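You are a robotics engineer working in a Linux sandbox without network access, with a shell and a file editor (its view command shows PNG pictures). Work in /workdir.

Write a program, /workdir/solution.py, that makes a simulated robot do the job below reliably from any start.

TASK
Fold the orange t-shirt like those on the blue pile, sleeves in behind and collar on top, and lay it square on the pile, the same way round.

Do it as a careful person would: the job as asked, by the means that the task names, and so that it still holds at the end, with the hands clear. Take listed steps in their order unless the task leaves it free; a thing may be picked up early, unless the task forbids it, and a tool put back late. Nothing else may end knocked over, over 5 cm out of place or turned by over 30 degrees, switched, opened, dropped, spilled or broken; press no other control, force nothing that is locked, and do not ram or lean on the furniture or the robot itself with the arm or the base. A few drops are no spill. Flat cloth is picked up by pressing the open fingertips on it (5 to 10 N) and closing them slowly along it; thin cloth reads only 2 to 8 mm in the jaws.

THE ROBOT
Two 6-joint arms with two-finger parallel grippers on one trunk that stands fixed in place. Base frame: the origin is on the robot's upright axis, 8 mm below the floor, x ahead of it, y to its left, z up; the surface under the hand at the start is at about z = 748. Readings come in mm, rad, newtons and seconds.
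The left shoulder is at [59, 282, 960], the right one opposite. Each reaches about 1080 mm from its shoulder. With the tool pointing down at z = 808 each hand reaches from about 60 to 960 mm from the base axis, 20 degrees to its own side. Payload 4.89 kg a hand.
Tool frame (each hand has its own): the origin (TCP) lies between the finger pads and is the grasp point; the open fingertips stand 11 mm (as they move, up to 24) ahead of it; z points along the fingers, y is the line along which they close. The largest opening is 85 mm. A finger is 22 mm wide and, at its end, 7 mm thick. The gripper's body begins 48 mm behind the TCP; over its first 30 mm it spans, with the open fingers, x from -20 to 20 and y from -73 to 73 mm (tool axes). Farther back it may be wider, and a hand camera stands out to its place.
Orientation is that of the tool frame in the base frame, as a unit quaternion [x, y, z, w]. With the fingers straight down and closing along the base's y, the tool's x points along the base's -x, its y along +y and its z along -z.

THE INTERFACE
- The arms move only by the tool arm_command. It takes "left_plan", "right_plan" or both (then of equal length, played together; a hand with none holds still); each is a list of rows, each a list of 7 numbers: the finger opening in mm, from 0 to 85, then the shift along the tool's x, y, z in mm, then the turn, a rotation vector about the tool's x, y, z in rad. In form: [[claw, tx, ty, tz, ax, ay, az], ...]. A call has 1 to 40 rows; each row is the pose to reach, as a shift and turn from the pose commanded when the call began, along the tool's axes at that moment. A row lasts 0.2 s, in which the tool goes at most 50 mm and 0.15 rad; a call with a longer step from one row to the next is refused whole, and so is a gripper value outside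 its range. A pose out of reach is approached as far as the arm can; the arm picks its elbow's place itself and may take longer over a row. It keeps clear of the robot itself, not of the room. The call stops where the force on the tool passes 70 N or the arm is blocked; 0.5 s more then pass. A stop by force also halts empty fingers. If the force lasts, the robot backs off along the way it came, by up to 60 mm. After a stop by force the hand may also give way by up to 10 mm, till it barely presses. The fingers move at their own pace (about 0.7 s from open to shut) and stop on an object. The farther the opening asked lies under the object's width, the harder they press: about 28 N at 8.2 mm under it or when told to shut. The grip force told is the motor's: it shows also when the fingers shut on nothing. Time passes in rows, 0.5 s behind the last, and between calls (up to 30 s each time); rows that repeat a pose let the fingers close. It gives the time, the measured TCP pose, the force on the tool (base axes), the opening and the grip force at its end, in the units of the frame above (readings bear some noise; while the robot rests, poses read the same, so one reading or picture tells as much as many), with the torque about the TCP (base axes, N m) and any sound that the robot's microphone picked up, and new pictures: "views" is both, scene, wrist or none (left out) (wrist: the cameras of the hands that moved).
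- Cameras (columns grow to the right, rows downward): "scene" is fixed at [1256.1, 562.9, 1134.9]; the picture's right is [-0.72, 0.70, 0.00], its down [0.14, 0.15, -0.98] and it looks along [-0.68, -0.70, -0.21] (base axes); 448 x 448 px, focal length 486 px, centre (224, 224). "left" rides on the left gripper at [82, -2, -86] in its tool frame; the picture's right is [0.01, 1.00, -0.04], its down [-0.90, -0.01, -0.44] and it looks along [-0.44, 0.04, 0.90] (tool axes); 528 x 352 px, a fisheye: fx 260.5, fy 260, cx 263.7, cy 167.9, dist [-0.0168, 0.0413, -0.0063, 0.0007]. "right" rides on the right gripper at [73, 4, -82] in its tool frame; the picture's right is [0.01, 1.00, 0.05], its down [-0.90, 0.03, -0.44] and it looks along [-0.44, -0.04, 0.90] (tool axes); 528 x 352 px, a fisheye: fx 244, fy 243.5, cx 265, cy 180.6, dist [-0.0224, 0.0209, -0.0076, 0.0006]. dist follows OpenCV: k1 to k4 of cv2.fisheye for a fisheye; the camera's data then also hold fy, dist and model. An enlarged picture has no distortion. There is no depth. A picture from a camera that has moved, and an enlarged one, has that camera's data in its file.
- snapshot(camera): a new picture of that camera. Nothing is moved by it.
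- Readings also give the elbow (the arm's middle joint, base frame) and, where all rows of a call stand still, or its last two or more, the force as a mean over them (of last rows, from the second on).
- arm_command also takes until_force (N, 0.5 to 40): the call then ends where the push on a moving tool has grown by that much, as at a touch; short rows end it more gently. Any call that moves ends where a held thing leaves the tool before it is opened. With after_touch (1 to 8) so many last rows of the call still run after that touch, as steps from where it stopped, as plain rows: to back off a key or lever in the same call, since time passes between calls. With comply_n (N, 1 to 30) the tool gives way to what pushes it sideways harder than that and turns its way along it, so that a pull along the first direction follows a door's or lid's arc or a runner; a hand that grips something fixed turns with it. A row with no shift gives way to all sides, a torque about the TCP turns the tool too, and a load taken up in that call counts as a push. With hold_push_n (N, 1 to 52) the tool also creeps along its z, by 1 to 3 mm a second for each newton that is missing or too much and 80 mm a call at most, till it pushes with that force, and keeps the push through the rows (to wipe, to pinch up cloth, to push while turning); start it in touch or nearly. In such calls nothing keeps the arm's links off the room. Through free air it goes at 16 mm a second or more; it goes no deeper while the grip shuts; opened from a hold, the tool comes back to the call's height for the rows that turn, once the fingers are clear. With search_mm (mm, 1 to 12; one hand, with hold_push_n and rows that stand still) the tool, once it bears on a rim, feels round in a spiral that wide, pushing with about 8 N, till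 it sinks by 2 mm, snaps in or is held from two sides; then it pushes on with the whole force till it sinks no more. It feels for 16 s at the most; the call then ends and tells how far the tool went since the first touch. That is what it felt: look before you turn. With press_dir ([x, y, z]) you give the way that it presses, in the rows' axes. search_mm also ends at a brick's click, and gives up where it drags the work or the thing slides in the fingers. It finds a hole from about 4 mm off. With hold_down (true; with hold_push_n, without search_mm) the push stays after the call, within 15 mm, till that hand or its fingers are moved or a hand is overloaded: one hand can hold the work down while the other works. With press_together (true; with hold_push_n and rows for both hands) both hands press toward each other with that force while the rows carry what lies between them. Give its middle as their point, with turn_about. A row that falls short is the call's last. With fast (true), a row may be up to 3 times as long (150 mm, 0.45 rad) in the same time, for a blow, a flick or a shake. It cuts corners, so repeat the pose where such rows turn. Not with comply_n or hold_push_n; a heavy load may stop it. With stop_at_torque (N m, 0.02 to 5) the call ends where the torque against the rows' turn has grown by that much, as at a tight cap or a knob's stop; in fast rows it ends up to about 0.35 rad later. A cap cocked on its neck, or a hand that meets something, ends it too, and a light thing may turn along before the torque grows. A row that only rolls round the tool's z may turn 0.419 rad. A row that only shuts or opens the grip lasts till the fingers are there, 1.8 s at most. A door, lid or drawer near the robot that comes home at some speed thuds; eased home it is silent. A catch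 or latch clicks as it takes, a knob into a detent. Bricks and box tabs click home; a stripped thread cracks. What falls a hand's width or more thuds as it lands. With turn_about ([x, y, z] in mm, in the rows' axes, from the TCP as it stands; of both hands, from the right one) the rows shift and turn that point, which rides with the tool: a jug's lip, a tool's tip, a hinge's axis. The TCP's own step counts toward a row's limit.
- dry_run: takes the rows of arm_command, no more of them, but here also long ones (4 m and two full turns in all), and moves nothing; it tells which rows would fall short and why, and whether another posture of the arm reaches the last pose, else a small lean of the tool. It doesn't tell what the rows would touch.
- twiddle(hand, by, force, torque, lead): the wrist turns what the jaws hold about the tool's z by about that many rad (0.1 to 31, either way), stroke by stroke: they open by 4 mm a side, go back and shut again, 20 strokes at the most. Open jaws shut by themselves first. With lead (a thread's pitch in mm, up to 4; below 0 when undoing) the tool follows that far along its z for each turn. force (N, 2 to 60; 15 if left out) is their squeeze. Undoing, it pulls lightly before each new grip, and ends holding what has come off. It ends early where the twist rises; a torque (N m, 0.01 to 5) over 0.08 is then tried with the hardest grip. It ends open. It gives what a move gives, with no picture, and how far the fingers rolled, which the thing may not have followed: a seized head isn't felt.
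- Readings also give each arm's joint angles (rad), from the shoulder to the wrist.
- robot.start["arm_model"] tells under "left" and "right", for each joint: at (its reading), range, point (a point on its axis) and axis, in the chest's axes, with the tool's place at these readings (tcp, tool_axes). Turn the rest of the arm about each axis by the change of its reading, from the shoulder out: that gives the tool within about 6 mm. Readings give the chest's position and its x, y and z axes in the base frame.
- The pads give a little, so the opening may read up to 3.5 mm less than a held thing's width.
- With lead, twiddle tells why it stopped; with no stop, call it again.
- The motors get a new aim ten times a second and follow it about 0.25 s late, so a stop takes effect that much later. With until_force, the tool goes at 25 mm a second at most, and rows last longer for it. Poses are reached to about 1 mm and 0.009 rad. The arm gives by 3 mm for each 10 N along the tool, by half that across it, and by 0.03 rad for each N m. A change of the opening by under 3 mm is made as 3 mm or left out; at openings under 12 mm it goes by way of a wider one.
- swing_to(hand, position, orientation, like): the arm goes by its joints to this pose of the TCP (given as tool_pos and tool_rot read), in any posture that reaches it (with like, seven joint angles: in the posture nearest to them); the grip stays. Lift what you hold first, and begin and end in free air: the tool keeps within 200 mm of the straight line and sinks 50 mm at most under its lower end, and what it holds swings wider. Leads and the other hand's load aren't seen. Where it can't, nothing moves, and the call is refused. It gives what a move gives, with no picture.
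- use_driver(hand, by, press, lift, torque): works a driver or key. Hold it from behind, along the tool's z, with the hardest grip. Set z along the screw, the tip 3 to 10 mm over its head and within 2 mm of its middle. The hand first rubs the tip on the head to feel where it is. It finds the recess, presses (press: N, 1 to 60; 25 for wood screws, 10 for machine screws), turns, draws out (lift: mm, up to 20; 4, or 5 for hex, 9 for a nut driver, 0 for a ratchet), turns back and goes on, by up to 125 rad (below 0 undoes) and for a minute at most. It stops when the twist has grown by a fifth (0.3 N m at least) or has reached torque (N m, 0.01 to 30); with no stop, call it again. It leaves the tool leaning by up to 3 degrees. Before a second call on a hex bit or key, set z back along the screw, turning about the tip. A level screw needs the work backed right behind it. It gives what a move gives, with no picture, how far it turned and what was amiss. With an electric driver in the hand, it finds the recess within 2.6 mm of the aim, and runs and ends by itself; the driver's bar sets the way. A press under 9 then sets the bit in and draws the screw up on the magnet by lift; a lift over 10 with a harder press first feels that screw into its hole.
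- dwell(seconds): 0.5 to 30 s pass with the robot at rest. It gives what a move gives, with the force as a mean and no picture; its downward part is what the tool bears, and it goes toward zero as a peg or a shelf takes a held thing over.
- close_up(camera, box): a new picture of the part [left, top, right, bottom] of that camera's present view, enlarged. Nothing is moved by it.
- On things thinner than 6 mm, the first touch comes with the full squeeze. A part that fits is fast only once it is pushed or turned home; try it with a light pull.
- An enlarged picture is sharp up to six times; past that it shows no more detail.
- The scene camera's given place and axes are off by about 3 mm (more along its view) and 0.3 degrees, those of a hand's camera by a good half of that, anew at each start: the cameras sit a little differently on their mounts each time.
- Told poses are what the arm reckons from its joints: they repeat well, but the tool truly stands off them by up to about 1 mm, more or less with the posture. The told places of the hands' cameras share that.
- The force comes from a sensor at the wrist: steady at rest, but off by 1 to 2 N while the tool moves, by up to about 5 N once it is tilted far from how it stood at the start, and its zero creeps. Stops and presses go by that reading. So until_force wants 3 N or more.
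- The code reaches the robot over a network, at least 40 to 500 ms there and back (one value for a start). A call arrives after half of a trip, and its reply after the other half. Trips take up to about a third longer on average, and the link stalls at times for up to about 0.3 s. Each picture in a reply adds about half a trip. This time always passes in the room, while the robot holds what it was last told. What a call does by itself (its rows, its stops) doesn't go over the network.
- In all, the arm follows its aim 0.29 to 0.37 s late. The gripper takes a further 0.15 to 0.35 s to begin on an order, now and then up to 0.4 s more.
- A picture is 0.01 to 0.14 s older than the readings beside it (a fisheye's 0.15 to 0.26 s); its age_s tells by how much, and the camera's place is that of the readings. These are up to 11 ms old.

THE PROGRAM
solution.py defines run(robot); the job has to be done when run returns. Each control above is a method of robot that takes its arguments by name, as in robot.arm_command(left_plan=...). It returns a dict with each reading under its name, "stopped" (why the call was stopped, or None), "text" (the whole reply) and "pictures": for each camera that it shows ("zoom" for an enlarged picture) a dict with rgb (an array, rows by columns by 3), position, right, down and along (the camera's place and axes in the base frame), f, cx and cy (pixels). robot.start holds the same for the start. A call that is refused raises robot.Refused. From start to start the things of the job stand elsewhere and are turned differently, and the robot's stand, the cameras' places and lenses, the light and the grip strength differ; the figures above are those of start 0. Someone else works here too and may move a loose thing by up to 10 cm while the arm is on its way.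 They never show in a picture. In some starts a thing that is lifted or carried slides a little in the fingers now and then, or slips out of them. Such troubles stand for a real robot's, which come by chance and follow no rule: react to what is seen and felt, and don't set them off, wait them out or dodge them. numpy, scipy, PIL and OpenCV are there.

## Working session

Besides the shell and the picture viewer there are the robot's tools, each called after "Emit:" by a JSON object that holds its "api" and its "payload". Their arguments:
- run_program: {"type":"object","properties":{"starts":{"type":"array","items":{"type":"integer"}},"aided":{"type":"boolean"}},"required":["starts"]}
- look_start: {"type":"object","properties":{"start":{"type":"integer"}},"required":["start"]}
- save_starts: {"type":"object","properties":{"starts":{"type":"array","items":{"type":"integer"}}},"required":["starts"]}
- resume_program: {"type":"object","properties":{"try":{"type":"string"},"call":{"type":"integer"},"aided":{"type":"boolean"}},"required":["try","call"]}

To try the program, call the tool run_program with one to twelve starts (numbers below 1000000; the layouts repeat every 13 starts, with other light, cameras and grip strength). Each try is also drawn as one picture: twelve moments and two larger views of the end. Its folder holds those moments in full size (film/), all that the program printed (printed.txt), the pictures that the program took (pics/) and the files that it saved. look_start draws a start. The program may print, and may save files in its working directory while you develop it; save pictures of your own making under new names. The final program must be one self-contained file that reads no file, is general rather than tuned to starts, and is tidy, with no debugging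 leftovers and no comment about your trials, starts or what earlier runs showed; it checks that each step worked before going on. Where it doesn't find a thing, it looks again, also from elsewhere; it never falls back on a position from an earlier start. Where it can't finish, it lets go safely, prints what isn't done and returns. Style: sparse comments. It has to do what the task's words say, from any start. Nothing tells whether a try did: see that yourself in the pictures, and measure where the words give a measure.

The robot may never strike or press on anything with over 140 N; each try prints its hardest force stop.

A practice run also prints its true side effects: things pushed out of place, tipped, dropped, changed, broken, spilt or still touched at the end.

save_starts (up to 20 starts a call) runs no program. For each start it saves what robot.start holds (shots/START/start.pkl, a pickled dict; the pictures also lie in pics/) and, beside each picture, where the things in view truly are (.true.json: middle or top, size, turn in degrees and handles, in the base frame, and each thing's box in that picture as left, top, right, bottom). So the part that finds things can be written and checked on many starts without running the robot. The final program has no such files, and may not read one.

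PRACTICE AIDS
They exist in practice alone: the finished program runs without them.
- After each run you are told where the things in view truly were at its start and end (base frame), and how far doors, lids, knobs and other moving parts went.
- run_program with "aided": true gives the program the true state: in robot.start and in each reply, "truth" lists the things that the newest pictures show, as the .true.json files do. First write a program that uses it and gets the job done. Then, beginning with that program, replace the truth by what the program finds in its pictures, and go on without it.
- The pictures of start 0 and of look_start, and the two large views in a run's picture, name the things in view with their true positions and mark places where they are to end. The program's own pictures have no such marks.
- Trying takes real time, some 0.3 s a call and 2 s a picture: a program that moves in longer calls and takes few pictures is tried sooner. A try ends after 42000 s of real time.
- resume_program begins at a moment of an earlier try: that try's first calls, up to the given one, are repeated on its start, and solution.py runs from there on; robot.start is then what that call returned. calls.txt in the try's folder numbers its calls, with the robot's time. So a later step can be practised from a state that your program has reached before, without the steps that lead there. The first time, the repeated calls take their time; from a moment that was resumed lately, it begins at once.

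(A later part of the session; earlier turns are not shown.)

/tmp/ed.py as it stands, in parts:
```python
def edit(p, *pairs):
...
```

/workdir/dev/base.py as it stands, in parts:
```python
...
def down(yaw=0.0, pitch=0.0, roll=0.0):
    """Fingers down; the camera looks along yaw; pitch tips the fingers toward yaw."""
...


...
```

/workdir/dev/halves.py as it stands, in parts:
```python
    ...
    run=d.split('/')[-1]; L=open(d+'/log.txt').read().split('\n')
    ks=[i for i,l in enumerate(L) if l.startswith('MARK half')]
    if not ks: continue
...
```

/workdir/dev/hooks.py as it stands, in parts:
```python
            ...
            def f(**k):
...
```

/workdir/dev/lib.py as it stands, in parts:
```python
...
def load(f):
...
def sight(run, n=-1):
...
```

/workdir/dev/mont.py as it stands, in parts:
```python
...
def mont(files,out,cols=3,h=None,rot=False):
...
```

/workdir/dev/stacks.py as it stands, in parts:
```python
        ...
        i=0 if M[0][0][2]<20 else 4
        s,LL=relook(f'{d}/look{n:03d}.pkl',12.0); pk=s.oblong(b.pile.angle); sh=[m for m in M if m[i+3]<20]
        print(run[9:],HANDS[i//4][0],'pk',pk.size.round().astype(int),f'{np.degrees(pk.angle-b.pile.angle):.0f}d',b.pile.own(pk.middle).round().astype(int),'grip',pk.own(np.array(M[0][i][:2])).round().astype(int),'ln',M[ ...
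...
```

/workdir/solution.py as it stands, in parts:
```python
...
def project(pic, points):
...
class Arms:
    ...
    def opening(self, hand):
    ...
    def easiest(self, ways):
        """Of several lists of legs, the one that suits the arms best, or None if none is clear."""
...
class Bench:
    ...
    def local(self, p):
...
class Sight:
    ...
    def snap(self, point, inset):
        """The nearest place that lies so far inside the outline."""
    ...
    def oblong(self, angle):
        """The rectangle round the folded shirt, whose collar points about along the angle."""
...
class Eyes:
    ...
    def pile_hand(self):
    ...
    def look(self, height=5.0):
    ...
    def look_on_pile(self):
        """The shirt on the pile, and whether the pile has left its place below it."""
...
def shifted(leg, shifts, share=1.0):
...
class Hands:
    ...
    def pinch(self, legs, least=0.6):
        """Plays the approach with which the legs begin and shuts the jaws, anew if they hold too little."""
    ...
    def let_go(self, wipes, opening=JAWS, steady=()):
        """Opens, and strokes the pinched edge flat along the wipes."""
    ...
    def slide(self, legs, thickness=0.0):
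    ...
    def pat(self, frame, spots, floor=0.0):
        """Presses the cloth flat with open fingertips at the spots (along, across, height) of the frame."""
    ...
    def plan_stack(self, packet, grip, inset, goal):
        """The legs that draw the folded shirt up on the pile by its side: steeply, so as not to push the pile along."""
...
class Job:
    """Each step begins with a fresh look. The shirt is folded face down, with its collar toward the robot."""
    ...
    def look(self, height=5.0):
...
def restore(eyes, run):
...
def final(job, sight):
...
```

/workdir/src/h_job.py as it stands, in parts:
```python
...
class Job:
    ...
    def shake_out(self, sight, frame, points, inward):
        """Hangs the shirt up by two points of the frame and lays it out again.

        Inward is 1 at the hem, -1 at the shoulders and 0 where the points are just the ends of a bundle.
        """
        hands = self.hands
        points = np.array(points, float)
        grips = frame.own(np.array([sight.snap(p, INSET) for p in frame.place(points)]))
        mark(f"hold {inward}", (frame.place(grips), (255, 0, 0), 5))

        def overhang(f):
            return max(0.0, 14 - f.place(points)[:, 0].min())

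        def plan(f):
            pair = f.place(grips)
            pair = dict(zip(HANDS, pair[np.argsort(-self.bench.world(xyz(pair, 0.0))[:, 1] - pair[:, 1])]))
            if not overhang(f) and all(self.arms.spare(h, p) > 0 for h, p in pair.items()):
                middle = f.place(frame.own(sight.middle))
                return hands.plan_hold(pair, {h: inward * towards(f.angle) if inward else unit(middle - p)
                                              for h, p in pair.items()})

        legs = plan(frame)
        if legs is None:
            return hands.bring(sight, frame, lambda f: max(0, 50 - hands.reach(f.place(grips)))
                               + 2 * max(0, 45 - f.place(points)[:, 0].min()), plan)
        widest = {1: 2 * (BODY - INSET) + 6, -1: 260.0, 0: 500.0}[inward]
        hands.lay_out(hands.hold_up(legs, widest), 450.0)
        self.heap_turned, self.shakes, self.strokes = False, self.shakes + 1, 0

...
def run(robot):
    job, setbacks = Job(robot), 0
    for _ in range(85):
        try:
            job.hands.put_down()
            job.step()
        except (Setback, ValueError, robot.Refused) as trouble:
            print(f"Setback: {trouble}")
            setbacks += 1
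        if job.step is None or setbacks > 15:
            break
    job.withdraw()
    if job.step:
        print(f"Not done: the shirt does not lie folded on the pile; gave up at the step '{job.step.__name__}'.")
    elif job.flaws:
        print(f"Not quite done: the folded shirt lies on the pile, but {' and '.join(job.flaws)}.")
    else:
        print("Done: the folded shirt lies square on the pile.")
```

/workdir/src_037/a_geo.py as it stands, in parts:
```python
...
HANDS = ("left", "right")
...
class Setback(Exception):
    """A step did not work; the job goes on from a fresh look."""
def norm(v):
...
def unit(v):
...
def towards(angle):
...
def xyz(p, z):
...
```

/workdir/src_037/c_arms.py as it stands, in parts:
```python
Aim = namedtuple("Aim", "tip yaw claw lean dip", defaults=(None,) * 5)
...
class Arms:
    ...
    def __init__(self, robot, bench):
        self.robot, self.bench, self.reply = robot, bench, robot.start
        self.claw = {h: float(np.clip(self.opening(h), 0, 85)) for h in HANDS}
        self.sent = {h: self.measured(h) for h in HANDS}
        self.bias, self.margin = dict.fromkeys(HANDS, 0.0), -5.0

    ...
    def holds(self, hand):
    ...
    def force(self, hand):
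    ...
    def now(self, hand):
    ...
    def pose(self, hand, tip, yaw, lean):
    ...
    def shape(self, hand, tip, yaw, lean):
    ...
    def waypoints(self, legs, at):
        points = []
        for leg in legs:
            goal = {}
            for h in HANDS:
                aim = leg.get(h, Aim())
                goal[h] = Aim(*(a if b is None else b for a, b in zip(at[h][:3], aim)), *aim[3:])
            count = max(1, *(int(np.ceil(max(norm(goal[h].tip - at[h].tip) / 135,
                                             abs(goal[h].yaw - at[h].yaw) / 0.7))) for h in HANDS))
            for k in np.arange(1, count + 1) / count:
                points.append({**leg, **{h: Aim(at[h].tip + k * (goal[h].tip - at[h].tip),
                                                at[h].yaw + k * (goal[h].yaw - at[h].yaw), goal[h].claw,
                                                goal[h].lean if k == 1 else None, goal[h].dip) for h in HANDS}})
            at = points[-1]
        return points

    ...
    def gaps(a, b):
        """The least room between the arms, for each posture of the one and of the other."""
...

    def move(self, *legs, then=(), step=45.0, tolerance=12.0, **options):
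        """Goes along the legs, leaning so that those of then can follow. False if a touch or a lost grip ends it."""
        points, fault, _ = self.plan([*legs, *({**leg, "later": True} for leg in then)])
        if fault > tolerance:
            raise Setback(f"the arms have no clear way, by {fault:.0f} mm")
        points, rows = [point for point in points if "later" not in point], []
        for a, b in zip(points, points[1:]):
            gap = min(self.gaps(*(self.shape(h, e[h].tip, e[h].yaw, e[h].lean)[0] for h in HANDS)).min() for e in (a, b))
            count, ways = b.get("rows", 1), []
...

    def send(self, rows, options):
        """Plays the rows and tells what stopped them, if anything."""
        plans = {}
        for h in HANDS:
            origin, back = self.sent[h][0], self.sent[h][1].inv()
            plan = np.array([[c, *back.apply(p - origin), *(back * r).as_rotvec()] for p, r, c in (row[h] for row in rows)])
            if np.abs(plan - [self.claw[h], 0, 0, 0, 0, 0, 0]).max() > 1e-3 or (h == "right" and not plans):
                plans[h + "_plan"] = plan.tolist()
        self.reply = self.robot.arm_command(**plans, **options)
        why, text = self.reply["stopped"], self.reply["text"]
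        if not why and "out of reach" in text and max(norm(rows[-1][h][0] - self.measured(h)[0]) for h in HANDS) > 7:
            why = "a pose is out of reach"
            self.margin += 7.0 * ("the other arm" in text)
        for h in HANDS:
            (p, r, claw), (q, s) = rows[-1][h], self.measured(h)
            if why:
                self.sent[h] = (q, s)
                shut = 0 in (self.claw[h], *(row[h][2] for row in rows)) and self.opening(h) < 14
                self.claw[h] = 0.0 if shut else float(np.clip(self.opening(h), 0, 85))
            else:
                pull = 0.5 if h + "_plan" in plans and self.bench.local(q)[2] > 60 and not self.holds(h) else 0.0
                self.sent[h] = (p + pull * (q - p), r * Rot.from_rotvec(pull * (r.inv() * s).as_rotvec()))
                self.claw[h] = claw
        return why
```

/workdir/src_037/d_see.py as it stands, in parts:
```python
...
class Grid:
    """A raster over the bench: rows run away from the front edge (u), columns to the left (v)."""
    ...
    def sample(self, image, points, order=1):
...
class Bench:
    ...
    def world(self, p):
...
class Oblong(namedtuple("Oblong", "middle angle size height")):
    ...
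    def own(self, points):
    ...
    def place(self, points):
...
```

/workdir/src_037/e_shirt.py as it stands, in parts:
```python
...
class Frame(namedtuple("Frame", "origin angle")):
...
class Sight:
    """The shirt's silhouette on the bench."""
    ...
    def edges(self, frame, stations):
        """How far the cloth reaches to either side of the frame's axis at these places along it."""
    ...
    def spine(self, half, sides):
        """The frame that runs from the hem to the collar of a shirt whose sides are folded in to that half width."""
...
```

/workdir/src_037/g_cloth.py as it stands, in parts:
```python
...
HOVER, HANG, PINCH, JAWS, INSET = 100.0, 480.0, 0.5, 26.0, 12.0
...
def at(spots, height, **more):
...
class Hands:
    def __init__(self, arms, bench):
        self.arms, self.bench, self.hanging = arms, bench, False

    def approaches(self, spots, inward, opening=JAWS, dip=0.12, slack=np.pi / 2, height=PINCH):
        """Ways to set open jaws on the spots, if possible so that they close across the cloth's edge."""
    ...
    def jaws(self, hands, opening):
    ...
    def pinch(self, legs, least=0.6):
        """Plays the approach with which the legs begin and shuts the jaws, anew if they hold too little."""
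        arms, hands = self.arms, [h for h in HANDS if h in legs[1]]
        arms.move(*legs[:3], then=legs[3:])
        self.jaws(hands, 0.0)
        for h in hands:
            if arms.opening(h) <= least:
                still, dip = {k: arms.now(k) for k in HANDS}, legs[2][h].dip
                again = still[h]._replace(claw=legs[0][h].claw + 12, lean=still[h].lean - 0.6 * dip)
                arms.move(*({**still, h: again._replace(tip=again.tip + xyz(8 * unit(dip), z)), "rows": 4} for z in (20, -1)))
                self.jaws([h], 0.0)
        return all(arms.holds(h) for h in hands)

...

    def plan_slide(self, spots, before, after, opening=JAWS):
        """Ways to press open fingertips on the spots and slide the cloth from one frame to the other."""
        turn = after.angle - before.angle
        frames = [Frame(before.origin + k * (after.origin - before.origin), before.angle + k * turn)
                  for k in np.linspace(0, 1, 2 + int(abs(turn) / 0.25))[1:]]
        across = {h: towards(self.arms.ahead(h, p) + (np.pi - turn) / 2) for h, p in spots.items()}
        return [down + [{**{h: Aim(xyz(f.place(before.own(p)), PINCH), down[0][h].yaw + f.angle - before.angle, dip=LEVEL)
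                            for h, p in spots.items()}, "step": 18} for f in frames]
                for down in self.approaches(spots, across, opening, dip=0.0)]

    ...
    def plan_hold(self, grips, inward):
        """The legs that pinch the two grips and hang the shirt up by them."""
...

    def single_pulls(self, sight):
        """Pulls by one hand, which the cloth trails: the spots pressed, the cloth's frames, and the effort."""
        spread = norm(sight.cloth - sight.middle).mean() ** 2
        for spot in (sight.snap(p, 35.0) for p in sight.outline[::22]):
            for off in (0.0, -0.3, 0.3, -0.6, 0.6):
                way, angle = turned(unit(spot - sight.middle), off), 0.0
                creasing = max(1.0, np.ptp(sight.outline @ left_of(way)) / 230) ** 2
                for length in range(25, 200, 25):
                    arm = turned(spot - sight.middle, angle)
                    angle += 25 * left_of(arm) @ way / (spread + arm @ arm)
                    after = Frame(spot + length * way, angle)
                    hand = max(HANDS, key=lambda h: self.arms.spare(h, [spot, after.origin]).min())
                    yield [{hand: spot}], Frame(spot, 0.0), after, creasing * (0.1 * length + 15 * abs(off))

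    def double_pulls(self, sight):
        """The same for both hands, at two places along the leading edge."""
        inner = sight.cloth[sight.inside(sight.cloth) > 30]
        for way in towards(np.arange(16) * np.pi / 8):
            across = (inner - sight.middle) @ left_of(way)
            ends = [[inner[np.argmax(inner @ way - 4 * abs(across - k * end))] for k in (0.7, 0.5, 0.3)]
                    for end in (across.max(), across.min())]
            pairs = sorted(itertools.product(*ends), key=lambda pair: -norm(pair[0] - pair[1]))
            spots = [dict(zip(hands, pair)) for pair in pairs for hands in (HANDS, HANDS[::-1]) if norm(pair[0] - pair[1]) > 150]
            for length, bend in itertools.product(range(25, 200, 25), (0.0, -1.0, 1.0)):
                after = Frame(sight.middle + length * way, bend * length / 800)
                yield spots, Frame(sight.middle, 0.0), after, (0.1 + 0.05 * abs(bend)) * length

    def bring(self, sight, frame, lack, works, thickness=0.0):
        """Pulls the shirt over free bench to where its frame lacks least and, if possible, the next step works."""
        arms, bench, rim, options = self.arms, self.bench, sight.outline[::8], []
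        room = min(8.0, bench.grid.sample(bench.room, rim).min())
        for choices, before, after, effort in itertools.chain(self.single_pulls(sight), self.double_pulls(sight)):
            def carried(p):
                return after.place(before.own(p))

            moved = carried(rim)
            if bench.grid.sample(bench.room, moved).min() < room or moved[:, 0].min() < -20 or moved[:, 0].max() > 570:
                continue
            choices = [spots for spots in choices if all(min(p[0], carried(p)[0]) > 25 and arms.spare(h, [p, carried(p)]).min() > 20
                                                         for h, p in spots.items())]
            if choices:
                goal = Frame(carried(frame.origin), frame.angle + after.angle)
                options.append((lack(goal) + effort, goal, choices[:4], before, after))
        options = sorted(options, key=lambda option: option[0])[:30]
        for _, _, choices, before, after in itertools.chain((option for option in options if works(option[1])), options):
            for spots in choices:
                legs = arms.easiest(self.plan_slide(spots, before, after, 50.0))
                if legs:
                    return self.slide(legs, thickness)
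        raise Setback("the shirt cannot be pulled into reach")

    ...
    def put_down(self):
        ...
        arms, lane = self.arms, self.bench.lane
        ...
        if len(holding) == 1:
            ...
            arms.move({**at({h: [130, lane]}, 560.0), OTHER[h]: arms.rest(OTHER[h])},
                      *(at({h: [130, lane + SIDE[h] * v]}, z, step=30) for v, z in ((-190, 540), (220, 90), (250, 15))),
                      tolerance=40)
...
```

```bash
cd /workdir/dev; python3 - <<'E'
from ed import edit
edit('c_arms.py',
('''            count = max(1, *(int(np.ceil(max(norm(goal[h].tip - at[h].tip) / 135,
                                             abs(goal[h].yaw - at[h].yaw) / 0.7))) for h in HANDS))
''','''            apart = np.linspace(*(aims["left"].tip - aims["right"].tip for aims in (at, goal)), 20)
            count = int(np.ceil(max(1, norm(apart[-1] - apart[0]) / max(45, 0.8 * norm(apart).min()),
                                    *(norm(goal[h].tip - at[h].tip) / 135 for h in HANDS),
                                    *(abs(goal[h].yaw - at[h].yaw) / 0.7 for h in HANDS))))
'''),
('''self.bias, self.margin = dict.fromkeys(HANDS, 0.0), -5.0''','''self.bias, self.margin, self.knocks = dict.fromkeys(HANDS, 0.0), -5.0, 0'''),
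(('    def move(self','    def send(self'),'''    def rows(self, points, step):
        rows = []
        for index, (a, b) in enumerate(zip(points, points[1:])):
            gap = min(self.gaps(*(self.shape(h, e[h].tip, e[h].yaw, e[h].lean)[0] for h in HANDS)).min() for e in (a, b))
            count, ways = b.get("rows", 1), []
            for h in HANDS:
                (p, r), (q, s) = (self.pose(h, e[h].tip, e[h].yaw, e[h].lean) for e in (a, b))
                ways.append(norm(q - p))
                count = max(count, norm(b[h].tip - a[h].tip) / b.get("step", step), (r.inv() * s).magnitude() / 0.135)
            # A row is cut short where one arm steps into the room that the other is just leaving.
            count = max(count, max(ways) / 46.5, min(ways) / max(gap - self.margin, 12))
            count = int(np.ceil(count - 1e-6))
            for k in np.arange(1, count + 1) / count:
                poses = {h: self.pose(h, *(a[h][i] + k * (b[h][i] - a[h][i]) for i in (0, 1, 3))) for h in HANDS}
                rows.append({"after": index, **{h: (*poses[h], b[h].claw) for h in HANDS}})
        return rows

    def move(self, *legs, then=(), step=45.0, tolerance=12.0, **options):
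        """Goes along the legs, leaning so that those of then can follow. False if a touch or a lost grip ends it."""
        points, fault, _ = self.plan([*legs, *({**leg, "later": True} for leg in then)])
        if fault > tolerance:
            raise Setback(f"the arms have no clear way, by {fault:.0f} mm")
        rows = self.rows([point for point in points if "later" not in point], step)
        for _ in range(len(rows) // 40 + 5):
            holding = [h for h in HANDS if self.holds(h)]
            why = self.send(rows[:40], options)
            played = np.argmin([sum(norm(row[h][0] - self.sent[h][0]) for h in HANDS) for row in rows[:40]]) if why else 40
            rows = rows[played:]
            if not rows:
                return True
            if not why or ("left the tool" in why and all(self.holds(h) for h in holding)):
                continue
            if "left the tool" in why or "as much as was asked" in why:
                return False
            if "out of reach" not in why:
                self.back_off(points[rows[0]["after"]::-1])
            break
        raise Setback(why)

    def back_off(self, points):
        """After a knock, goes back by the waypoints that were passed."""
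        self.knocks += 1
        points = [{h: point[h]._replace(claw=self.claw[h]) for h in HANDS} for point in points]
        self.send(self.rows([{h: self.now(h) for h in HANDS}, *points], 30.0)[:40], {})

'''),
('''            why = "a pose is out of reach"
            self.margin += 7.0 * ("the other arm" in text)
''','''            why = "a pose is out of reach"
        if why and "the other arm" in text:
            self.margin += 7.0
'''))
edit('g_cloth.py',
('''self.arms, self.bench, self.hanging = arms, bench, False''','''self.arms, self.bench, self.hanging, self.pulls = arms, bench, False, 0'''),
('''        arms.move(*legs[:3], then=legs[3:])
        self.jaws(hands, 0.0)
''','''        self.pulls = 0
        arms.move(*legs[:3], then=legs[3:])
        self.jaws(hands, 0.0)
'''),
('''    def plan_slide(self, spots, before, after, opening=JAWS):''','''    def plan_slide(self, spots, before, after, opening=JAWS, height=PINCH):'''),
('''Aim(xyz(f.place(before.own(p)), PINCH), down[0]''','''Aim(xyz(f.place(before.own(p)), height), down[0]'''),
('''self.approaches(spots, across, opening, dip=0.0)]''','''self.approaches(spots, across, opening, dip=0.0, height=height)]'''),
('''    def single_pulls(self, sight):''','''    def single_pulls(self, sight, least):'''),
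('''                    yield [{hand: spot}], Frame(spot, 0.0), after, creasing * (0.1 * length + 15 * abs(off))
''','''                    if length >= least:
                        yield [{hand: spot}], Frame(spot, 0.0), after, creasing * (0.1 * length + 15 * abs(off))
'''),
('''    def double_pulls(self, sight):''','''    def double_pulls(self, sight, least):'''),
('''itertools.product(range(25, 200, 25), (0.0, -1.0, 1.0))''','''itertools.product(range(least, 200, 25), (0.0, -1.0, 1.0))'''),
('''        for choices, before, after, effort in itertools.chain(self.single_pulls(sight), self.double_pulls(sight)):
''','''        least, self.pulls = 25 * (1 + self.pulls % 3), self.pulls + 1
        for choices, before, after, effort in itertools.chain(self.single_pulls(sight, least), self.double_pulls(sight, least)):
'''),
('''for v, z in ((-190, 540), (220, 90), (250, 15))''','''for v, z in ((-190, 540), (160, 90), (185, 15))'''),
)
edit('h_job.py',
(('''        def plan(f):
            pair = f.place(grips)''','''        widest = {1:'''),'''        def spots(f):
            pair = f.place(grips)
            return dict(zip(HANDS, pair[np.argsort(-self.bench.world(xyz(pair, 0.0))[:, 1] - pair[:, 1])]))

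        def spare(f):
            return min(self.arms.spare(h, p) for h, p in spots(f).items())

        def plan(f):
            if from_edge(f) > 14 and spare(f) > 0:
                middle = f.place(frame.own(sight.middle))
                return hands.plan_hold(spots(f), {h: inward * towards(f.angle) if inward else unit(middle - p)
                                                  for h, p in spots(f).items()})

        legs = plan(frame)
        if legs is None:
            return hands.bring(sight, frame, lambda f: max(0, 50 - spare(f)) + 2 * max(0, 45 - from_edge(f)), plan)
'''),
('''        def overhang(f):
            return max(0.0, 14 - f.place(points)[:, 0].min())
''','''        def from_edge(f):
            """How far the points lie from the bench's edge or, less a finger's room, from the things on it."""
            room = self.bench.grid.sample(self.bench.room, f.place(points))
            return min(f.place(points)[:, 0].min(), room.min() - 15)
'''),
('''        if job.step is None or setbacks > 15:''','''        if job.step is None or setbacks > 15 or job.arms.knocks > 2:'''))
E
sed -n '/def shake_out/,/def fold_on/p' ../src/h_job.py; cd ..; N='[1]' timeout 550 python3 dev/ideal.py | tail -12
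```

```text
    def shake_out(self, sight, frame, points, inward):
        """Hangs the shirt up by two points of the frame and lays it out again.

        Inward is 1 at the hem, -1 at the shoulders and 0 where the points are just the ends of a bundle.
        """
        hands = self.hands
        points = np.array(points, float)
        grips = frame.own(np.array([sight.snap(p, INSET) for p in frame.place(points)]))
        mark(f"hold {inward}", (frame.place(grips), (255, 0, 0), 5))

        def from_edge(f):
            """How far the points lie from the bench's edge or, less a finger's room, from the things on it."""
            room = self.bench.grid.sample(self.bench.room, f.place(points))
            return min(f.place(points)[:, 0].min(), room.min() - 15)

        def spots(f):
            pair = f.place(grips)
            return dict(zip(HANDS, pair[np.argsort(-self.bench.world(xyz(pair, 0.0))[:, 1] - pair[:, 1])]))

        def spare(f):
            return min(self.arms.spare(h, p) for h, p in spots(f).items())

        def plan(f):
            if from_edge(f) > 14 and spare(f) > 0:
                middle = f.place(frame.own(sight.middle))
                return hands.plan_hold(spots(f), {h: inward * towards(f.angle) if inward else unit(middle - p)
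                                                  for h, p in spots(f).items()})

        legs = plan(frame)
        if legs is None:
            return hands.bring(sight, frame, lambda f: max(0, 50 - spare(f)) + 2 * max(0, 45 - from_edge(f)), plan)
        widest = {1: 2 * (BODY - INSET) + 6, -1: 260.0, 0: 500.0}[inward]
        hands.lay_out(hands.hold_up(legs, widest), 450.0)
        self.heap_turned, self.shakes, self.strokes = False, self.shakes + 1, 0

    def fold_on(self):
1 14.0 side 2h[ 25. -61.]0 side pat half 288 pat 1h[-189.  -63.]0 stack [ 0.1 -0.3][0.1 0.1] pat 12
```

```bash
cd /workdir; cat > dev/t10.py <<'E'

def truth(job, tag, cams=("right",)):
    for c in cams:
        r = job.arms.robot.snapshot(camera=c)
        if c == "scene":
            px = project(r["pictures"][c], job.bench.world(job.arms.now("right").tip + [0, 50, -20]))
            r2 = job.arms.robot.close_up(camera=c, box=[int(px[0] - 60), int(px[1] - 60), int(px[0] + 60), int(px[1] + 60)]); im = r2["pictures"]["zoom"]["rgb"]
        else: im = r["pictures"][c]["rgb"]
        cv2.imwrite(f"k_{int(r['t'] if 't' in r else job.arms.reply['t']):04d}_{tag}_{c}.png", np.ascontiguousarray(im[..., ::-1]))
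    tr = r.get("truth"); tr = (tr["things"] if isinstance(tr, dict) else tr) if tr else []
    o = next((o for o in tr if o["name"].startswith("orange")), None)
    f = lambda p: job.bench.pile.own(job.bench.local(np.array(p, float))[..., :2]).round().astype(int).tolist()
    if o: print(tag, "neck", f(o["neck"]), "own", f(o["own_corners"]), "c", f(o["centre"]), "cor", f(o["corners"]), "top", round(o["top_z"] - job.bench.origin[2]), [(f(b["centre"]), b["yaw"]) for b in tr if "blue" in b["name"]] if tag in ("end", "nudged") else "", "o", job.arms.opening("right"))

def run(robot):
    job = Job(robot); restore(job.eyes, RUN); job.eyes.blue = -0.2
    hands, arms, pile = job.hands, job.arms, job.bench.pile
    sight = job.look(12.0)
    packet = sight.oblong(pile.angle)
    frame = Frame(packet.middle, packet.angle); side = -1.0
    grip = frame.own(sight.snap(frame.place([frame.own(sight.middle)[0] + ALONG, side * packet.size[1] / 2]), DEEP))
    goal = pile.place(grip + [0, -side * 6])
    legs = hands.plan_stack(frame, grip, DEEP, goal)
    hand = next(h for h in HANDS if h in legs[1])
    truth(job, "before")
    PINCHER(job, legs, hand)
    truth(job, "pinched", ("scene", "right"))
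    climb = [shifted(leg, {hand: xyz(arms.now(hand).tip - legs[2][hand].tip, 0.0)}) for leg in legs[3:]]
    arms.move(*climb[:-4], then=climb[-4:], tolerance=20)
    truth(job, "hung", ("scene", "right"))
    arms.move(*climb[-4:], tolerance=20)
    truth(job, "laid", ("scene", "right"))
    hands.let_go({hand: 12 * unit((legs[-1][hand].tip - legs[-3][hand].tip)[:2])}, 40.0)
    truth(job, "free")
    length, width = pile.size / 2
    hands.pat(pile, [(grip[0], side * (width - 48), 12), (length - 38, side * 42, 8), (length - 38, -side * 42, 8)], pile.height)
    sight, _ = job.eyes.look_on_pile(); final(job, sight); truth(job, "end")
    AFTER(job, sight)
def plain(job, legs, hand):
    job.hands.pinch(legs, 4.4)
def nudge(job, sight):
    import shutil; shutil.copy("final.png", "final0.png")
    hands, arms, pile = job.hands, job.arms, job.bench.pile
    ob = sight.oblong(pile.angle); h = job.eyes.pile_hand()
    legs = arms.easiest(hands.plan_slide({h: ob.middle}, Frame(ob.middle, ob.angle), Frame(pile.middle, pile.angle), 85.0, pile.height + 10))
    hands.slide(legs, 30.0)
    sight, _ = job.eyes.look_on_pile(); final(job, sight); truth(job, "nudged")
E
cat > dev/p.py <<'E'
RUN, DEEP, ALONG, PINCHER, AFTER = "037_start140", 21.0, -4, plain, nudge
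E
cat mk.sh; ./mk.sh dev/t10.py dev/p.py; tail -3 solution.py
```

```text
#!/bin/bash
# usage: mk.sh dev/tX.py  -> solution.py with dev hooks
cd /workdir
cat src/*.py dev/hooks.py "$@" > solution.py
echo -e "\nrun = guarded(run)" >> solution.py
python3 -m py_compile solution.py && rm -rf __pycache__ && wc -l solution.py
1702 solution.py
RUN, DEEP, ALONG, PINCHER, AFTER = "037_start140", 21.0, -4, plain, nudge

run = guarded(run)
```

Emit:
{"api": "resume_program", "payload": {"try": "037_start140", "call": 146, "aided": true}}

```text
start 140: the program ran to its end; ended at 386 s after 15 calls; force stops 0; side effects: child tee is still touched; picture: runs/038_start140/film.png
truly, at the start (base frame, mm): orange t-shirt middle [835.0, -235.0, 774.0], its own corners (two of the hem, then the upper outer ends) [[853.0, -242.0, 750.0], [819.0, -184.0, 750.0], [797.0, -148.0, 754.0], [902.0, -308.0, 749.0]], the middle of its top edge [834.0, -120.0, 750.0], 24% lying open; shade ring middle [776.0, 228.0, 757.0], turned -3.0 degrees; folded blue t-shirt middle [763.0, -537.0, 780.0], turned -100.0 degrees; folded blue t-shirt middle [772.0, -547.0, 758.0], turned -103.0 degrees; shade ring middle [865.0, 158.0, 757.0], turned -7.0 degrees
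truly, at the end (base frame, mm): orange t-shirt middle [762.0, -458.0, 848.0], its own corners (two of the hem, then the upper outer ends) [[854.0, -447.0, 792.0], [835.0, -485.0, 845.0], [784.0, -446.0, 812.0], [742.0, -469.0, 859.0]], the middle of its top edge [860.0, -483.0, 822.0], 15% lying open; folded blue t-shirt middle [763.0, -537.0, 780.0], turned -100.0 degrees; folded blue t-shirt middle [772.0, -547.0, 758.0], turned -103.0 degrees
before neck [75, 278] own [[59, 301], [37, 258], [-19, 301], [-62, 261]] c [-41, 276] cor [[-126, 370], [-149, 207], [66, 199], [75, 333]] top 39  o 85.2
pinched neck [67, 270] own [[56, 295], [36, 252], [-22, 293], [-64, 257]] c [-42, 267] cor [[-127, 353], [-140, 192], [65, 187], [55, 350]] top 45  o 7.5
EXC Refused -36 is not a number from 0 to 448 ['run:1682', 'truth:1659', 'call:68', '_answer:54']
```

```bash
cd /workdir; python3 - <<'E'
s=open('dev/t10.py').read()
s=s.replace('''            r2 = job''','''            px = np.clip(px, 60, 387)
            r2 = job''')
open('dev/t10.py','w').write(s)
E
./mk.sh dev/t10.py dev/p.py
```

```text
1703 solution.py
```

Emit:
{"api": "resume_program", "payload": {"try": "037_start140", "call": 146, "aided": true}}

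```text
start 140: the program ran to its end; ended at 421 s after 41 calls; force stops 0; side effects: none; picture: runs/039_start140/film.png
truly, at the start (base frame, mm): orange t-shirt middle [835.0, -235.0, 774.0], its own corners (two of the hem, then the upper outer ends) [[853.0, -242.0, 750.0], [819.0, -184.0, 750.0], [797.0, -148.0, 754.0], [902.0, -308.0, 749.0]], the middle of its top edge [834.0, -120.0, 750.0], 24% lying open; shade ring middle [776.0, 228.0, 757.0], turned -3.0 degrees; folded blue t-shirt middle [763.0, -537.0, 780.0], turned -100.0 degrees; folded blue t-shirt middle [772.0, -547.0, 758.0], turned -103.0 degrees; shade ring middle [865.0, 158.0, 757.0], turned -7.0 degrees
truly, at the end (base frame, mm): orange t-shirt middle [744.0, -536.0, 804.0], its own corners (two of the hem, then the upper outer ends) [[843.0, -499.0, 798.0], [821.0, -555.0, 799.0], [768.0, -510.0, 803.0], [723.0, -544.0, 799.0]], the middle of its top edge [857.0, -536.0, 792.0], 25% lying open; folded blue t-shirt middle [763.0, -537.0, 780.0], turned -100.0 degrees; folded blue t-shirt middle [772.0, -547.0, 758.0], turned -103.0 degrees
before neck [75, 278] own [[59, 301], [37, 258], [-19, 301], [-62, 261]] c [-41, 276] cor [[-126, 370], [-149, 207], [66, 199], [75, 333]] top 39  o 85.2
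pinched neck [65, 275] own [[54, 299], [36, 256], [-24, 293], [-65, 258]] c [-43, 268] cor [[51, 355], [-129, 351], [-139, 190], [69, 194]] top 46  o 6.0
hung neck [93, 73] own [[80, 104], [69, 68], [9, 94], [-28, 62]] c [-8, 78] cor [[84, 136], [-110, 127], [-77, 15], [104, 30]] top 188  o 5.5
laid neck [95, 15] own [[77, 49], [65, -8], [5, 31], [-32, -21]] c [-14, -3] cor [[65, 105], [-114, 66], [-92, -93], [108, -66]] top 90  o 5.5
free neck [96, 19] own [[78, 52], [66, -6], [5, 33], [-33, -15]] c [-13, -1] cor [[65, 106], [-118, 66], [-95, -94], [107, -63]] top 83  o 39.5
FINAL far/left [ 7. 12.] near/right [14.  4.] size [228. 178.] turn 9 top 37
end neck [98, 20] own [[78, 52], [66, -6], [5, 32], [-32, -15]] c [-13, -2] cor [[65, 106], [-118, 67], [-96, -94], [108, -63]] top 78 [([6, 0], -100.0), ([16, -8], -103.0)] o 84.8
FINAL far/left [ 7. 13.] near/right [14.  3.] size [228. 180.] turn 8 top 36
nudged neck [98, 18] own [[78, 52], [66, -7], [6, 28], [-32, -14]] c [-13, -2] cor [[65, 107], [-116, 70], [-98, -94], [110, -64]] top 77 [([6, 0], -100.0), ([16, -8], -103.0)] o 84.8
```

```bash
cd /workdir; ls runs/039_start140/k_*; python3 dev/show.py 4 330 '039_start140/k_*pinched*' '039_start140/k_*hung*' '039_start140/k_*laid*' '039_start140/final*' && echo ok
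```

```text
runs/039_start140/k_0363_before_right.png
runs/039_start140/k_0379_pinched_right.png
runs/039_start140/k_0379_pinched_scene.png
runs/039_start140/k_0384_hung_right.png
runs/039_start140/k_0384_hung_scene.png
runs/039_start140/k_0388_laid_right.png
runs/039_start140/k_0388_laid_scene.png
runs/039_start140/k_0392_free_right.png
runs/039_start140/k_0402_end_right.png
runs/039_start140/k_0402_end_scene.png
runs/039_start140/k_0417_end_scene.png
runs/039_start140/k_0417_nudged_right.pngTraceback (most recent call last):
  File "/workdir/dev/show.py", line 14, in <module>
    mont(ims,'/workdir/pics/m.png',int(sys.argv[1]))
    ~~~~^^^^^^^^^^^^^^^^^^^^^^^^^^^^^^^^^^^^^^^^^^^^
  File "/workdir/dev/mont.py", line 7, in mont
    w=max(i.width for i in ims);hh=max(i.height for i in ims)
ValueError: max() iterable argument is empty
```

```bash
cd /workdir; cat dev/show.py | head -12; cat > dev/sh.py <<'E'
import sys,glob
from PIL import Image, ImageDraw
sys.path.insert(0,'/workdir/dev')
from mont import mont
ims=[]
for p in sys.argv[3:]:
    for f in sorted(glob.glob('/workdir/runs/'+p)):
        i=Image.open(f).convert('RGB'); h=int(sys.argv[2]); i=i.resize((i.width*h//i.height,h),Image.LANCZOS)
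        ImageDraw.Draw(i).text((3,2),f[14:-4].replace('_start','/'),fill=(255,255,0)); ims.append(i)
mont(ims,'/workdir/pics/m.png',int(sys.argv[1]))
E
python3 dev/sh.py 5 300 '039_start140/k_03*_scene.png' '039_start140/final*' && echo ok
```

```text
import sys,glob,pickle
sys.path.insert(0,'/workdir/dev')
from PIL import Image, ImageDraw
from mont import mont
# usage: show.py cols h pattern...
ims=[]
for pat in sys.argv[3:]:
    for f in sorted(glob.glob('/workdir/runs/'+pat+'.pkl')):
        d=pickle.load(open(f,'rb'));im=Image.fromarray(d['pic']['rgb'])
        if 'scene' not in f: im=im.rotate(180)
        h=int(sys.argv[2]);im=im.resize((int(im.width*h/im.height),h),Image.LANCZOS)
        if im.width>h*1.2: x=(im.width-int(h*1.2))//2; im=im.crop((x,0,x+int(h*1.2),h))
ok
```

View /workdir/pics/m.png

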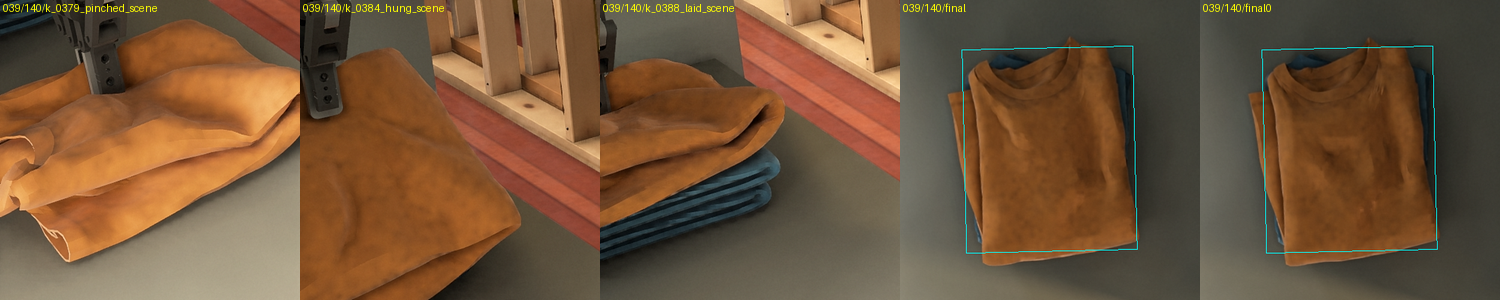

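```bash
cd /workdir; cat >> dev/t10.py <<'E'
def sweep(job, legs, hand):
    arms = job.arms; way = xyz(unit(legs[2][hand].dip), 0.0)
    down = [shifted(leg, {hand: -SHIFT * way}) for leg in legs[:3]]
    down = [{**leg, hand: leg[hand]._replace(claw=OPEN)} for leg in down]
    arms.move(*down, then=legs[3:])
    print("F", arms.force(hand))
    still = {h: arms.now(h) for h in HANDS}
    claws = [*np.linspace(OPEN, 14, 4)[1:], 0.0, 0.0]
    arms.move(*({**still, hand: still[hand]._replace(tip=still[hand].tip + SHIFT * k * way, claw=c)} for k, c in zip((0.05, 0.27, 0.52, 0.77, 1), claws)))
    job.hands.jaws([hand], 0.0)
    print("F", arms.force(hand))
E
sed -i 's/, ("scene", "right"))$/)/' dev/t10.py; sed -i '/truth(job, "before")/d; /truth(job, "free")/d' dev/t10.py
cat > dev/p.py <<'E'
RUN, DEEP, ALONG, PINCHER, AFTER = "037_start140", 26.0, -4, sweep, lambda *a: 0
OPEN, SHIFT = 38.0, 15.0
E
./mk.sh dev/t10.py dev/p.py
```

```text
1713 solution.py
```

Emit:
{"api": "resume_program", "payload": {"try": "037_start140", "call": 146, "aided": true}}

```text
start 140: the program ran to its end; ended at 405 s after 24 calls; force stops 0; side effects: none; picture: runs/040_start140/film.png
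truly, at the start (base frame, mm): orange t-shirt middle [835.0, -235.0, 774.0], its own corners (two of the hem, then the upper outer ends) [[853.0, -242.0, 750.0], [819.0, -184.0, 750.0], [797.0, -148.0, 754.0], [902.0, -308.0, 749.0]], the middle of its top edge [834.0, -120.0, 750.0], 24% lying open; shade ring middle [776.0, 228.0, 757.0], turned -3.0 degrees; folded blue t-shirt middle [763.0, -537.0, 780.0], turned -100.0 degrees; folded blue t-shirt middle [772.0, -547.0, 758.0], turned -103.0 degrees; shade ring middle [865.0, 158.0, 757.0], turned -7.0 degrees
truly, at the end (base frame, mm): orange t-shirt middle [752.0, -525.0, 804.0], its own corners (two of the hem, then the upper outer ends) [[855.0, -502.0, 799.0], [826.0, -557.0, 799.0], [780.0, -497.0, 808.0], [732.0, -533.0, 799.0]], the middle of its top edge [865.0, -536.0, 793.0], 26% lying open; folded blue t-shirt middle [763.0, -537.0, 780.0], turned -100.0 degrees; folded blue t-shirt middle [772.0, -547.0, 758.0], turned -103.0 degrees
F [-3.1 -0.7  8.5]
F [-1.  -2.8 10. ]
pinched neck [74, 275] own [[59, 299], [37, 257], [-19, 299], [-61, 262]] c [-40, 275] cor [[-128, 365], [-141, 202], [64, 194], [58, 352]] top 37  o 7.2
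hung neck [104, 82] own [[91, 105], [74, 71], [16, 102], [-22, 72]] c [-3, 86] cor [[100, 135], [-103, 126], [-88, 30], [120, 58]] top 174  o 6.5
laid neck [104, 18] own [[90, 50], [70, -9], [16, 41], [-26, -8]] c [-7, 9] cor [[86, 105], [-101, 92], [-104, -70], [104, -64]] top 81  o 6.5
FINAL far/left [ 8. 13.] near/right [  4. -16.] size [230. 179.] turn 0 top 37
end neck [106, 19] own [[90, 51], [71, -9], [15, 42], [-25, -1]] c [-7, 10] cor [[86, 105], [-102, 93], [-106, -71], [104, -66]] top 78 [([6, 0], -100.0), ([16, -8], -103.0)] o 85.2
```

```bash
cd /workdir; python3 dev/sh.py 5 400 '039_start140/final0*' '040_start140/final*' '040_start140/k_*end_scene*' && echo ok
```

```text
ok
```

View /workdir/pics/m.png

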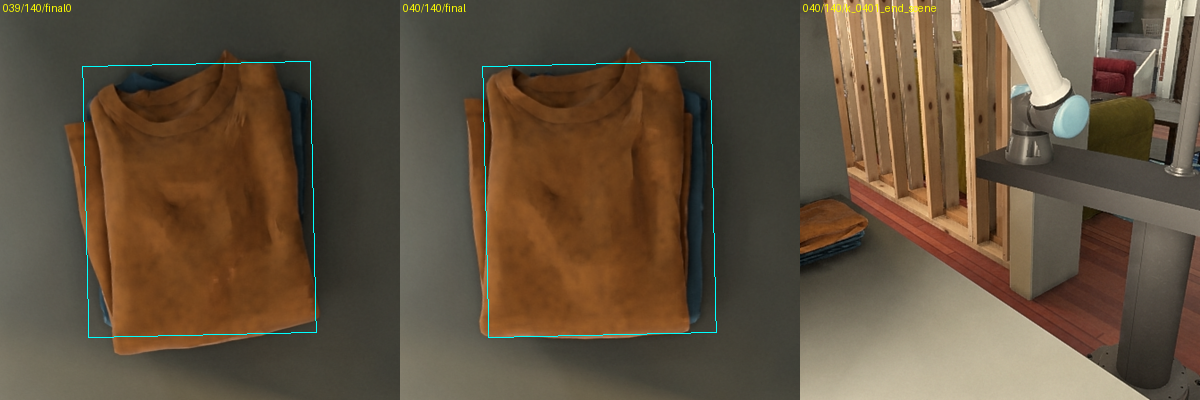

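```bash
cd /workdir; cat dev/creases.py; python3 dev/creases.py '037_*' | cut -c1-200
```

```text
exec(open('/workdir/dev/lib.py').read())
import re,os
pat=re.compile(r"l: (\[.*?\]) y=(\S+) ln=(\[.*?\]).*F=(\[.*?\]) o=(\S+) r: (\[.*?\]) y=(\S+) ln=(\[.*?\]).*F=(\[.*?\]) o=(\S+)")
def S(d,l):
    L=load(f"{d}/look{int(l.split()[1]):03d}.pkl"); return Sight(Grid(L["low"], L["low"] + np.array(L["mask"].shape) - 0.5, 1.0), L["mask"]),L['truth'][:,:2]
R=[]
for d in sorted(glob.glob('/workdir/runs/'+sys.argv[1])):
    run=d.split('/')[-1]; L=open(d+'/log.txt').read().split('\n')
    for k in [i for i,l in enumerate(L) if l.startswith('MARK side')]:
        e=next((i for i in range(k,len(L)) if L[i].startswith('LOOK')),None)
        if e is None or any('SETBACK' in l for l in L[k:e]): continue
        M=[[eval(x) for x in pat.search(l).groups()] for l in L[k+1:e] if pat.search(l)]
        i=0 if M[0][0][0]<M[0][5][0] else 5
        r=next((j for j in range(2,len(M)) if M[j][4]>15 and M[j][9]>15),None)
        if r is None: continue
        (s0,T0),(s1,T1)=S(d,[l for l in L[:k] if l.startswith('LOOK')][-1]),S(d,L[e]); err=[]
        for j in (i,5-i):
            p,q=np.array(M[0][j][:2]),np.array(M[r][j][:2]); w=unit(q-p); f=Frame((p+q)/2,bearing(-w))
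            err.append(np.median([s1.extent(f,(-40,c),(1,0)) for c in ((-30,0,30) if j==i else (0,))])-40)
            if j==i: span=norm(p-q); ww=w
        if span<100: continue
        n=norm(T0[2:4]-M[0][i][:2]).argmin(); ln=np.array(M[0][i+2]); lr=np.array(M[r][i+2])
        R.append((run[9:],err[0]+(T1[4]-T0[4])@ww,err[0],span,(np.array(M[0][i][:2])-T0[2+n])@ww,ln@ww,lr@ww,M[r-1][i+4],M[r][i][2],err[1],M[r-1][9-i]))
print('run err_neck err span tip0 dip end o z | hemerr o')
for r in sorted(R,key=lambda r:r[1]): print(r[0],*[f'{x:.0f}' for x in r[1:5]],*[f'{x:.1f}' for x in r[5:8]],f'{r[8]:.0f} | {r[9]:.0f} {r[10]}')
A=np.array([r[1:] for r in R]); X=np.c_[np.ones(len(A)),A[:,2]-260,A[:,4],A[:,5],A[:,6]<1.75,np.minimum(A[:,6],3.5)-2.2,A[:,7]>20]
c=np.linalg.lstsq(X,A[:,0],rcond=None)[0]; print(c.round(2),A[:,0].std(),(A[:,0]-X@c).std())
run err_neck err span tip0 dip end o z | hemerr o
142 -29 -18 247 12 0.1 0.2 3.5 16 | -32 3.5
134 -28 -6 176 -17 0.1 -0.1 3.6 16 | 4 2.3
140 -20 -8 273 6 0.1 0.3 3.2 24 | -8 2.8
139 -19 -18 239 4 -0.4 -0.2 2.6 24 | 0 2.3
142 -19 -20 166 -10 0.1 0.1 4.0 16 | -22 2.4
137 -18 -4 244 -6 0.1 0.2 2.8 24 | -18 2.8
131 -18 -18 128 -40 -0.4 -0.3 4.4 16 | -2 2.0
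130 -16 -10 240 -1 0.1 0.3 3.1 16 | -12 2.5
139 -15 -8 270 8 0.1 0.3 3.3 16 | -10 4.0
118 -14 -14 101 -18 -0.4 -0.3 4.7 16 | 0 2.3
137 -13 -12 177 -31 0.1 0.0 2.8 16 | -8 3.2
134 -13 -8 261 11 0.1 0.0 2.3 16 | -6 2.3
125 -12 -6 255 13 0.1 0.1 3.7 24 | -0 1.9
131 -12 -6 251 12 0.1 0.1 3.2 24 | -8 4.0
118 -12 -6 255 19 0.1 0.0 2.1 24 | 0 2.9
140 -11 -10 255 13 -0.2 -0.0 2.0 16 | -8 2.8
130 -10 -8 256 9 -0.2 -0.0 2.8 16 | 0 2.0
132 -10 -6 268 9 0.1 0.2 2.4 16 | 0 2.0
136 -10 -6 201 -8 0.1 0.0 4.3 16 | -8 3.1
139 -9 -8 262 6 0.1 0.5 2.3 16 | 2 2.3
144 -8 -4 260 12 0.1 0.1 2.5 24 | -12 3.9
132 -7 -2 261 9 0.1 -0.0 2.0 24 | -10 4.0
130 -6 2 133 -45 0.1 0.2 4.5 24 | -24 3.6
134 -5 -4 259 4 0.1 0.1 2.3 24 | 4 2.9
125 -4 -2 259 7 0.1 0.0 1.9 16 | -4 1.9
142 -4 10 265 7 0.1 -0.0 1.9 24 | 4 2.4
136 -4 -2 212 -21 0.1 -0.1 2.8 24 | 2 1.9
139 -3 4 125 -53 0.1 -0.1 3.3 24 | -12 2.3
130 -3 4 120 -46 -0.1 -0.1 3.9 24 | -2 2.5
137 -2 2 240 -21 0.1 0.2 2.8 24 | -24 4.0
144 -0 -0 124 -11 -0.1 -0.1 3.6 16 | -6 2.0
134 -0 -2 245 7 0.1 0.2 2.3 24 | -28 2.9
137 -0 4 193 -15 0.1 -0.1 3.2 16 | 2 2.0
142 6 6 254 4 -0.1 -0.0 2.9 24 | 2 2.4
[-10.75  -0.07   4.02   1.41  -0.    -7.3    4.9 ] 7.68008787786976 6.503241946525785
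```

```bash
cd /workdir; cat > dev/strips.py <<'E'
exec(open('/workdir/dev/lib.py').read())
A=[];ST=[-45,-70,-100,-140,-220,-320,-400]
for d in [d for p in sys.argv[1].split(',') for d in sorted(glob.glob('/workdir/runs/'+p))]:
    L=open(d+'/log.txt').read().split('\n')
    for k in [i for i,l in enumerate(L) if l.startswith('MARK half')]:
        n=int([l for l in L[:k] if l.startswith('LOOK')][-1].split()[1]); K=load(f"{d}/look{n:03d}.pkl")
        s=Sight(Grid(K["low"], K["low"] + np.array(K["mask"].shape) - 0.5, 1.0), K["mask"]); f=s.spine(87,[1,-1])
        off=f.own(K['truth'][4,:2])[1] if K['truth'] is not None else 0
        e=s.edges(f,ST)
        j=[i for i in range(k) if L[i].startswith('MARK side')][-2]; m=load(f"{d}/mark{int([l for l in L[:j] if l.startswith('LOOK')][-1].split()[1]):03d}.pkl")[0][-1][0]
        first=int(np.sign(m[1,1]-m[0,1]))
        a,b=e[first]-first*off,e[-first]+first*off; A.append([a,b])
        if len(sys.argv)>2: print(d[-3:],first,f'{off:.0f}',a.round().astype(int),b.round().astype(int))
A=np.array(A); print(ST,len(A)); print(np.median(A,0).round()); print(A.std(0).round()); print('diff sd',(A[:,0]-A[:,1]).std(0).round(),'sum sd',A.sum(1).std(0).round())
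E
python3 dev/strips.py '037_*' v; python3 dev/strips.py '036_*'
```

```text
118 1 -4 [93 92 91 94 98 99 94] [75 75 75 75 78 82 92]
125 -1 -0 [96 97 96 95 93 91 87] [80 81 81 82 86 87 86]
130 1 6 [89 89 90 86 79 76 73] [97 98 96 97 95 88 83]
130 -1 -4 [66 69 73 76 80 85 80] [97 98 96 96 96 93 89]
131 1 2 [85 84 84 82 83 81 77] [84 86 86 85 84 84 82]
132 1 4 [80 80 79 77 77 79 75] [92 91 90 92 93 88 85]
134 1 6 [83 84 82 81 78 77 76] [94 97 96 96 94 88 86]
134 1 6 [61 62 63 65 69 67 69] [ 81  88  91  96 102  98  83]
136 1 -2 [83 84 81 82 84 87 88] [85 84 84 83 82 86 86]
137 -1 -7 [103 106 103  98  94  84  69] [65 62 62 66 72 68 81]
137 -1 -2 [81 81 81 82 86 88 82] [60 62 66 70 76 87 66]
139 1 2 [74 77 79 78 81 81 83] [88 87 87 89 87 88 88]
139 1 0 [74 77 80 82 83 80 74] [95 94 92 91 86 83 78]
140 1 10 [82 82 79 88 78 78 77] [68 70 72 77 85 94 95]
142 -1 4 [68 71 74 79 83 87 90] [94 94 94 91 89 87 83]
142 -1 -4 [71 75 77 77 82 85 84] [88 92 93 92 92 91 90]
144 1 0 [111 109 106  98  89  84  73] [92 92 93 92 93 87 82]
[-45, -70, -100, -140, -220, -320, -400] 17
[[82. 82. 81. 82. 83. 84. 77.]
 [88. 88. 90. 91. 87. 87. 85.]]
[[13. 12. 11.  9.  7.  7.  7.]
 [11. 11. 11.  9.  8.  6.  6.]]
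diff sd [19. 19. 17. 16. 14. 11.  8.] sum sd [15. 13. 12.  8.  5.  7. 11.]
[-45, -70, -100, -140, -220, -320, -400] 11
[[91. 91. 88. 88. 90. 90. 85.]
 [87. 88. 87. 86. 86. 87. 84.]]
[[12. 12. 12. 11. 10.  8.  7.]
 [13. 13. 12. 10.  9.  5.  4.]]
diff sd [24. 24. 22. 20. 17.  9.  6.] sum sd [10.  9.  8.  8.  8.  9. 10.]
```

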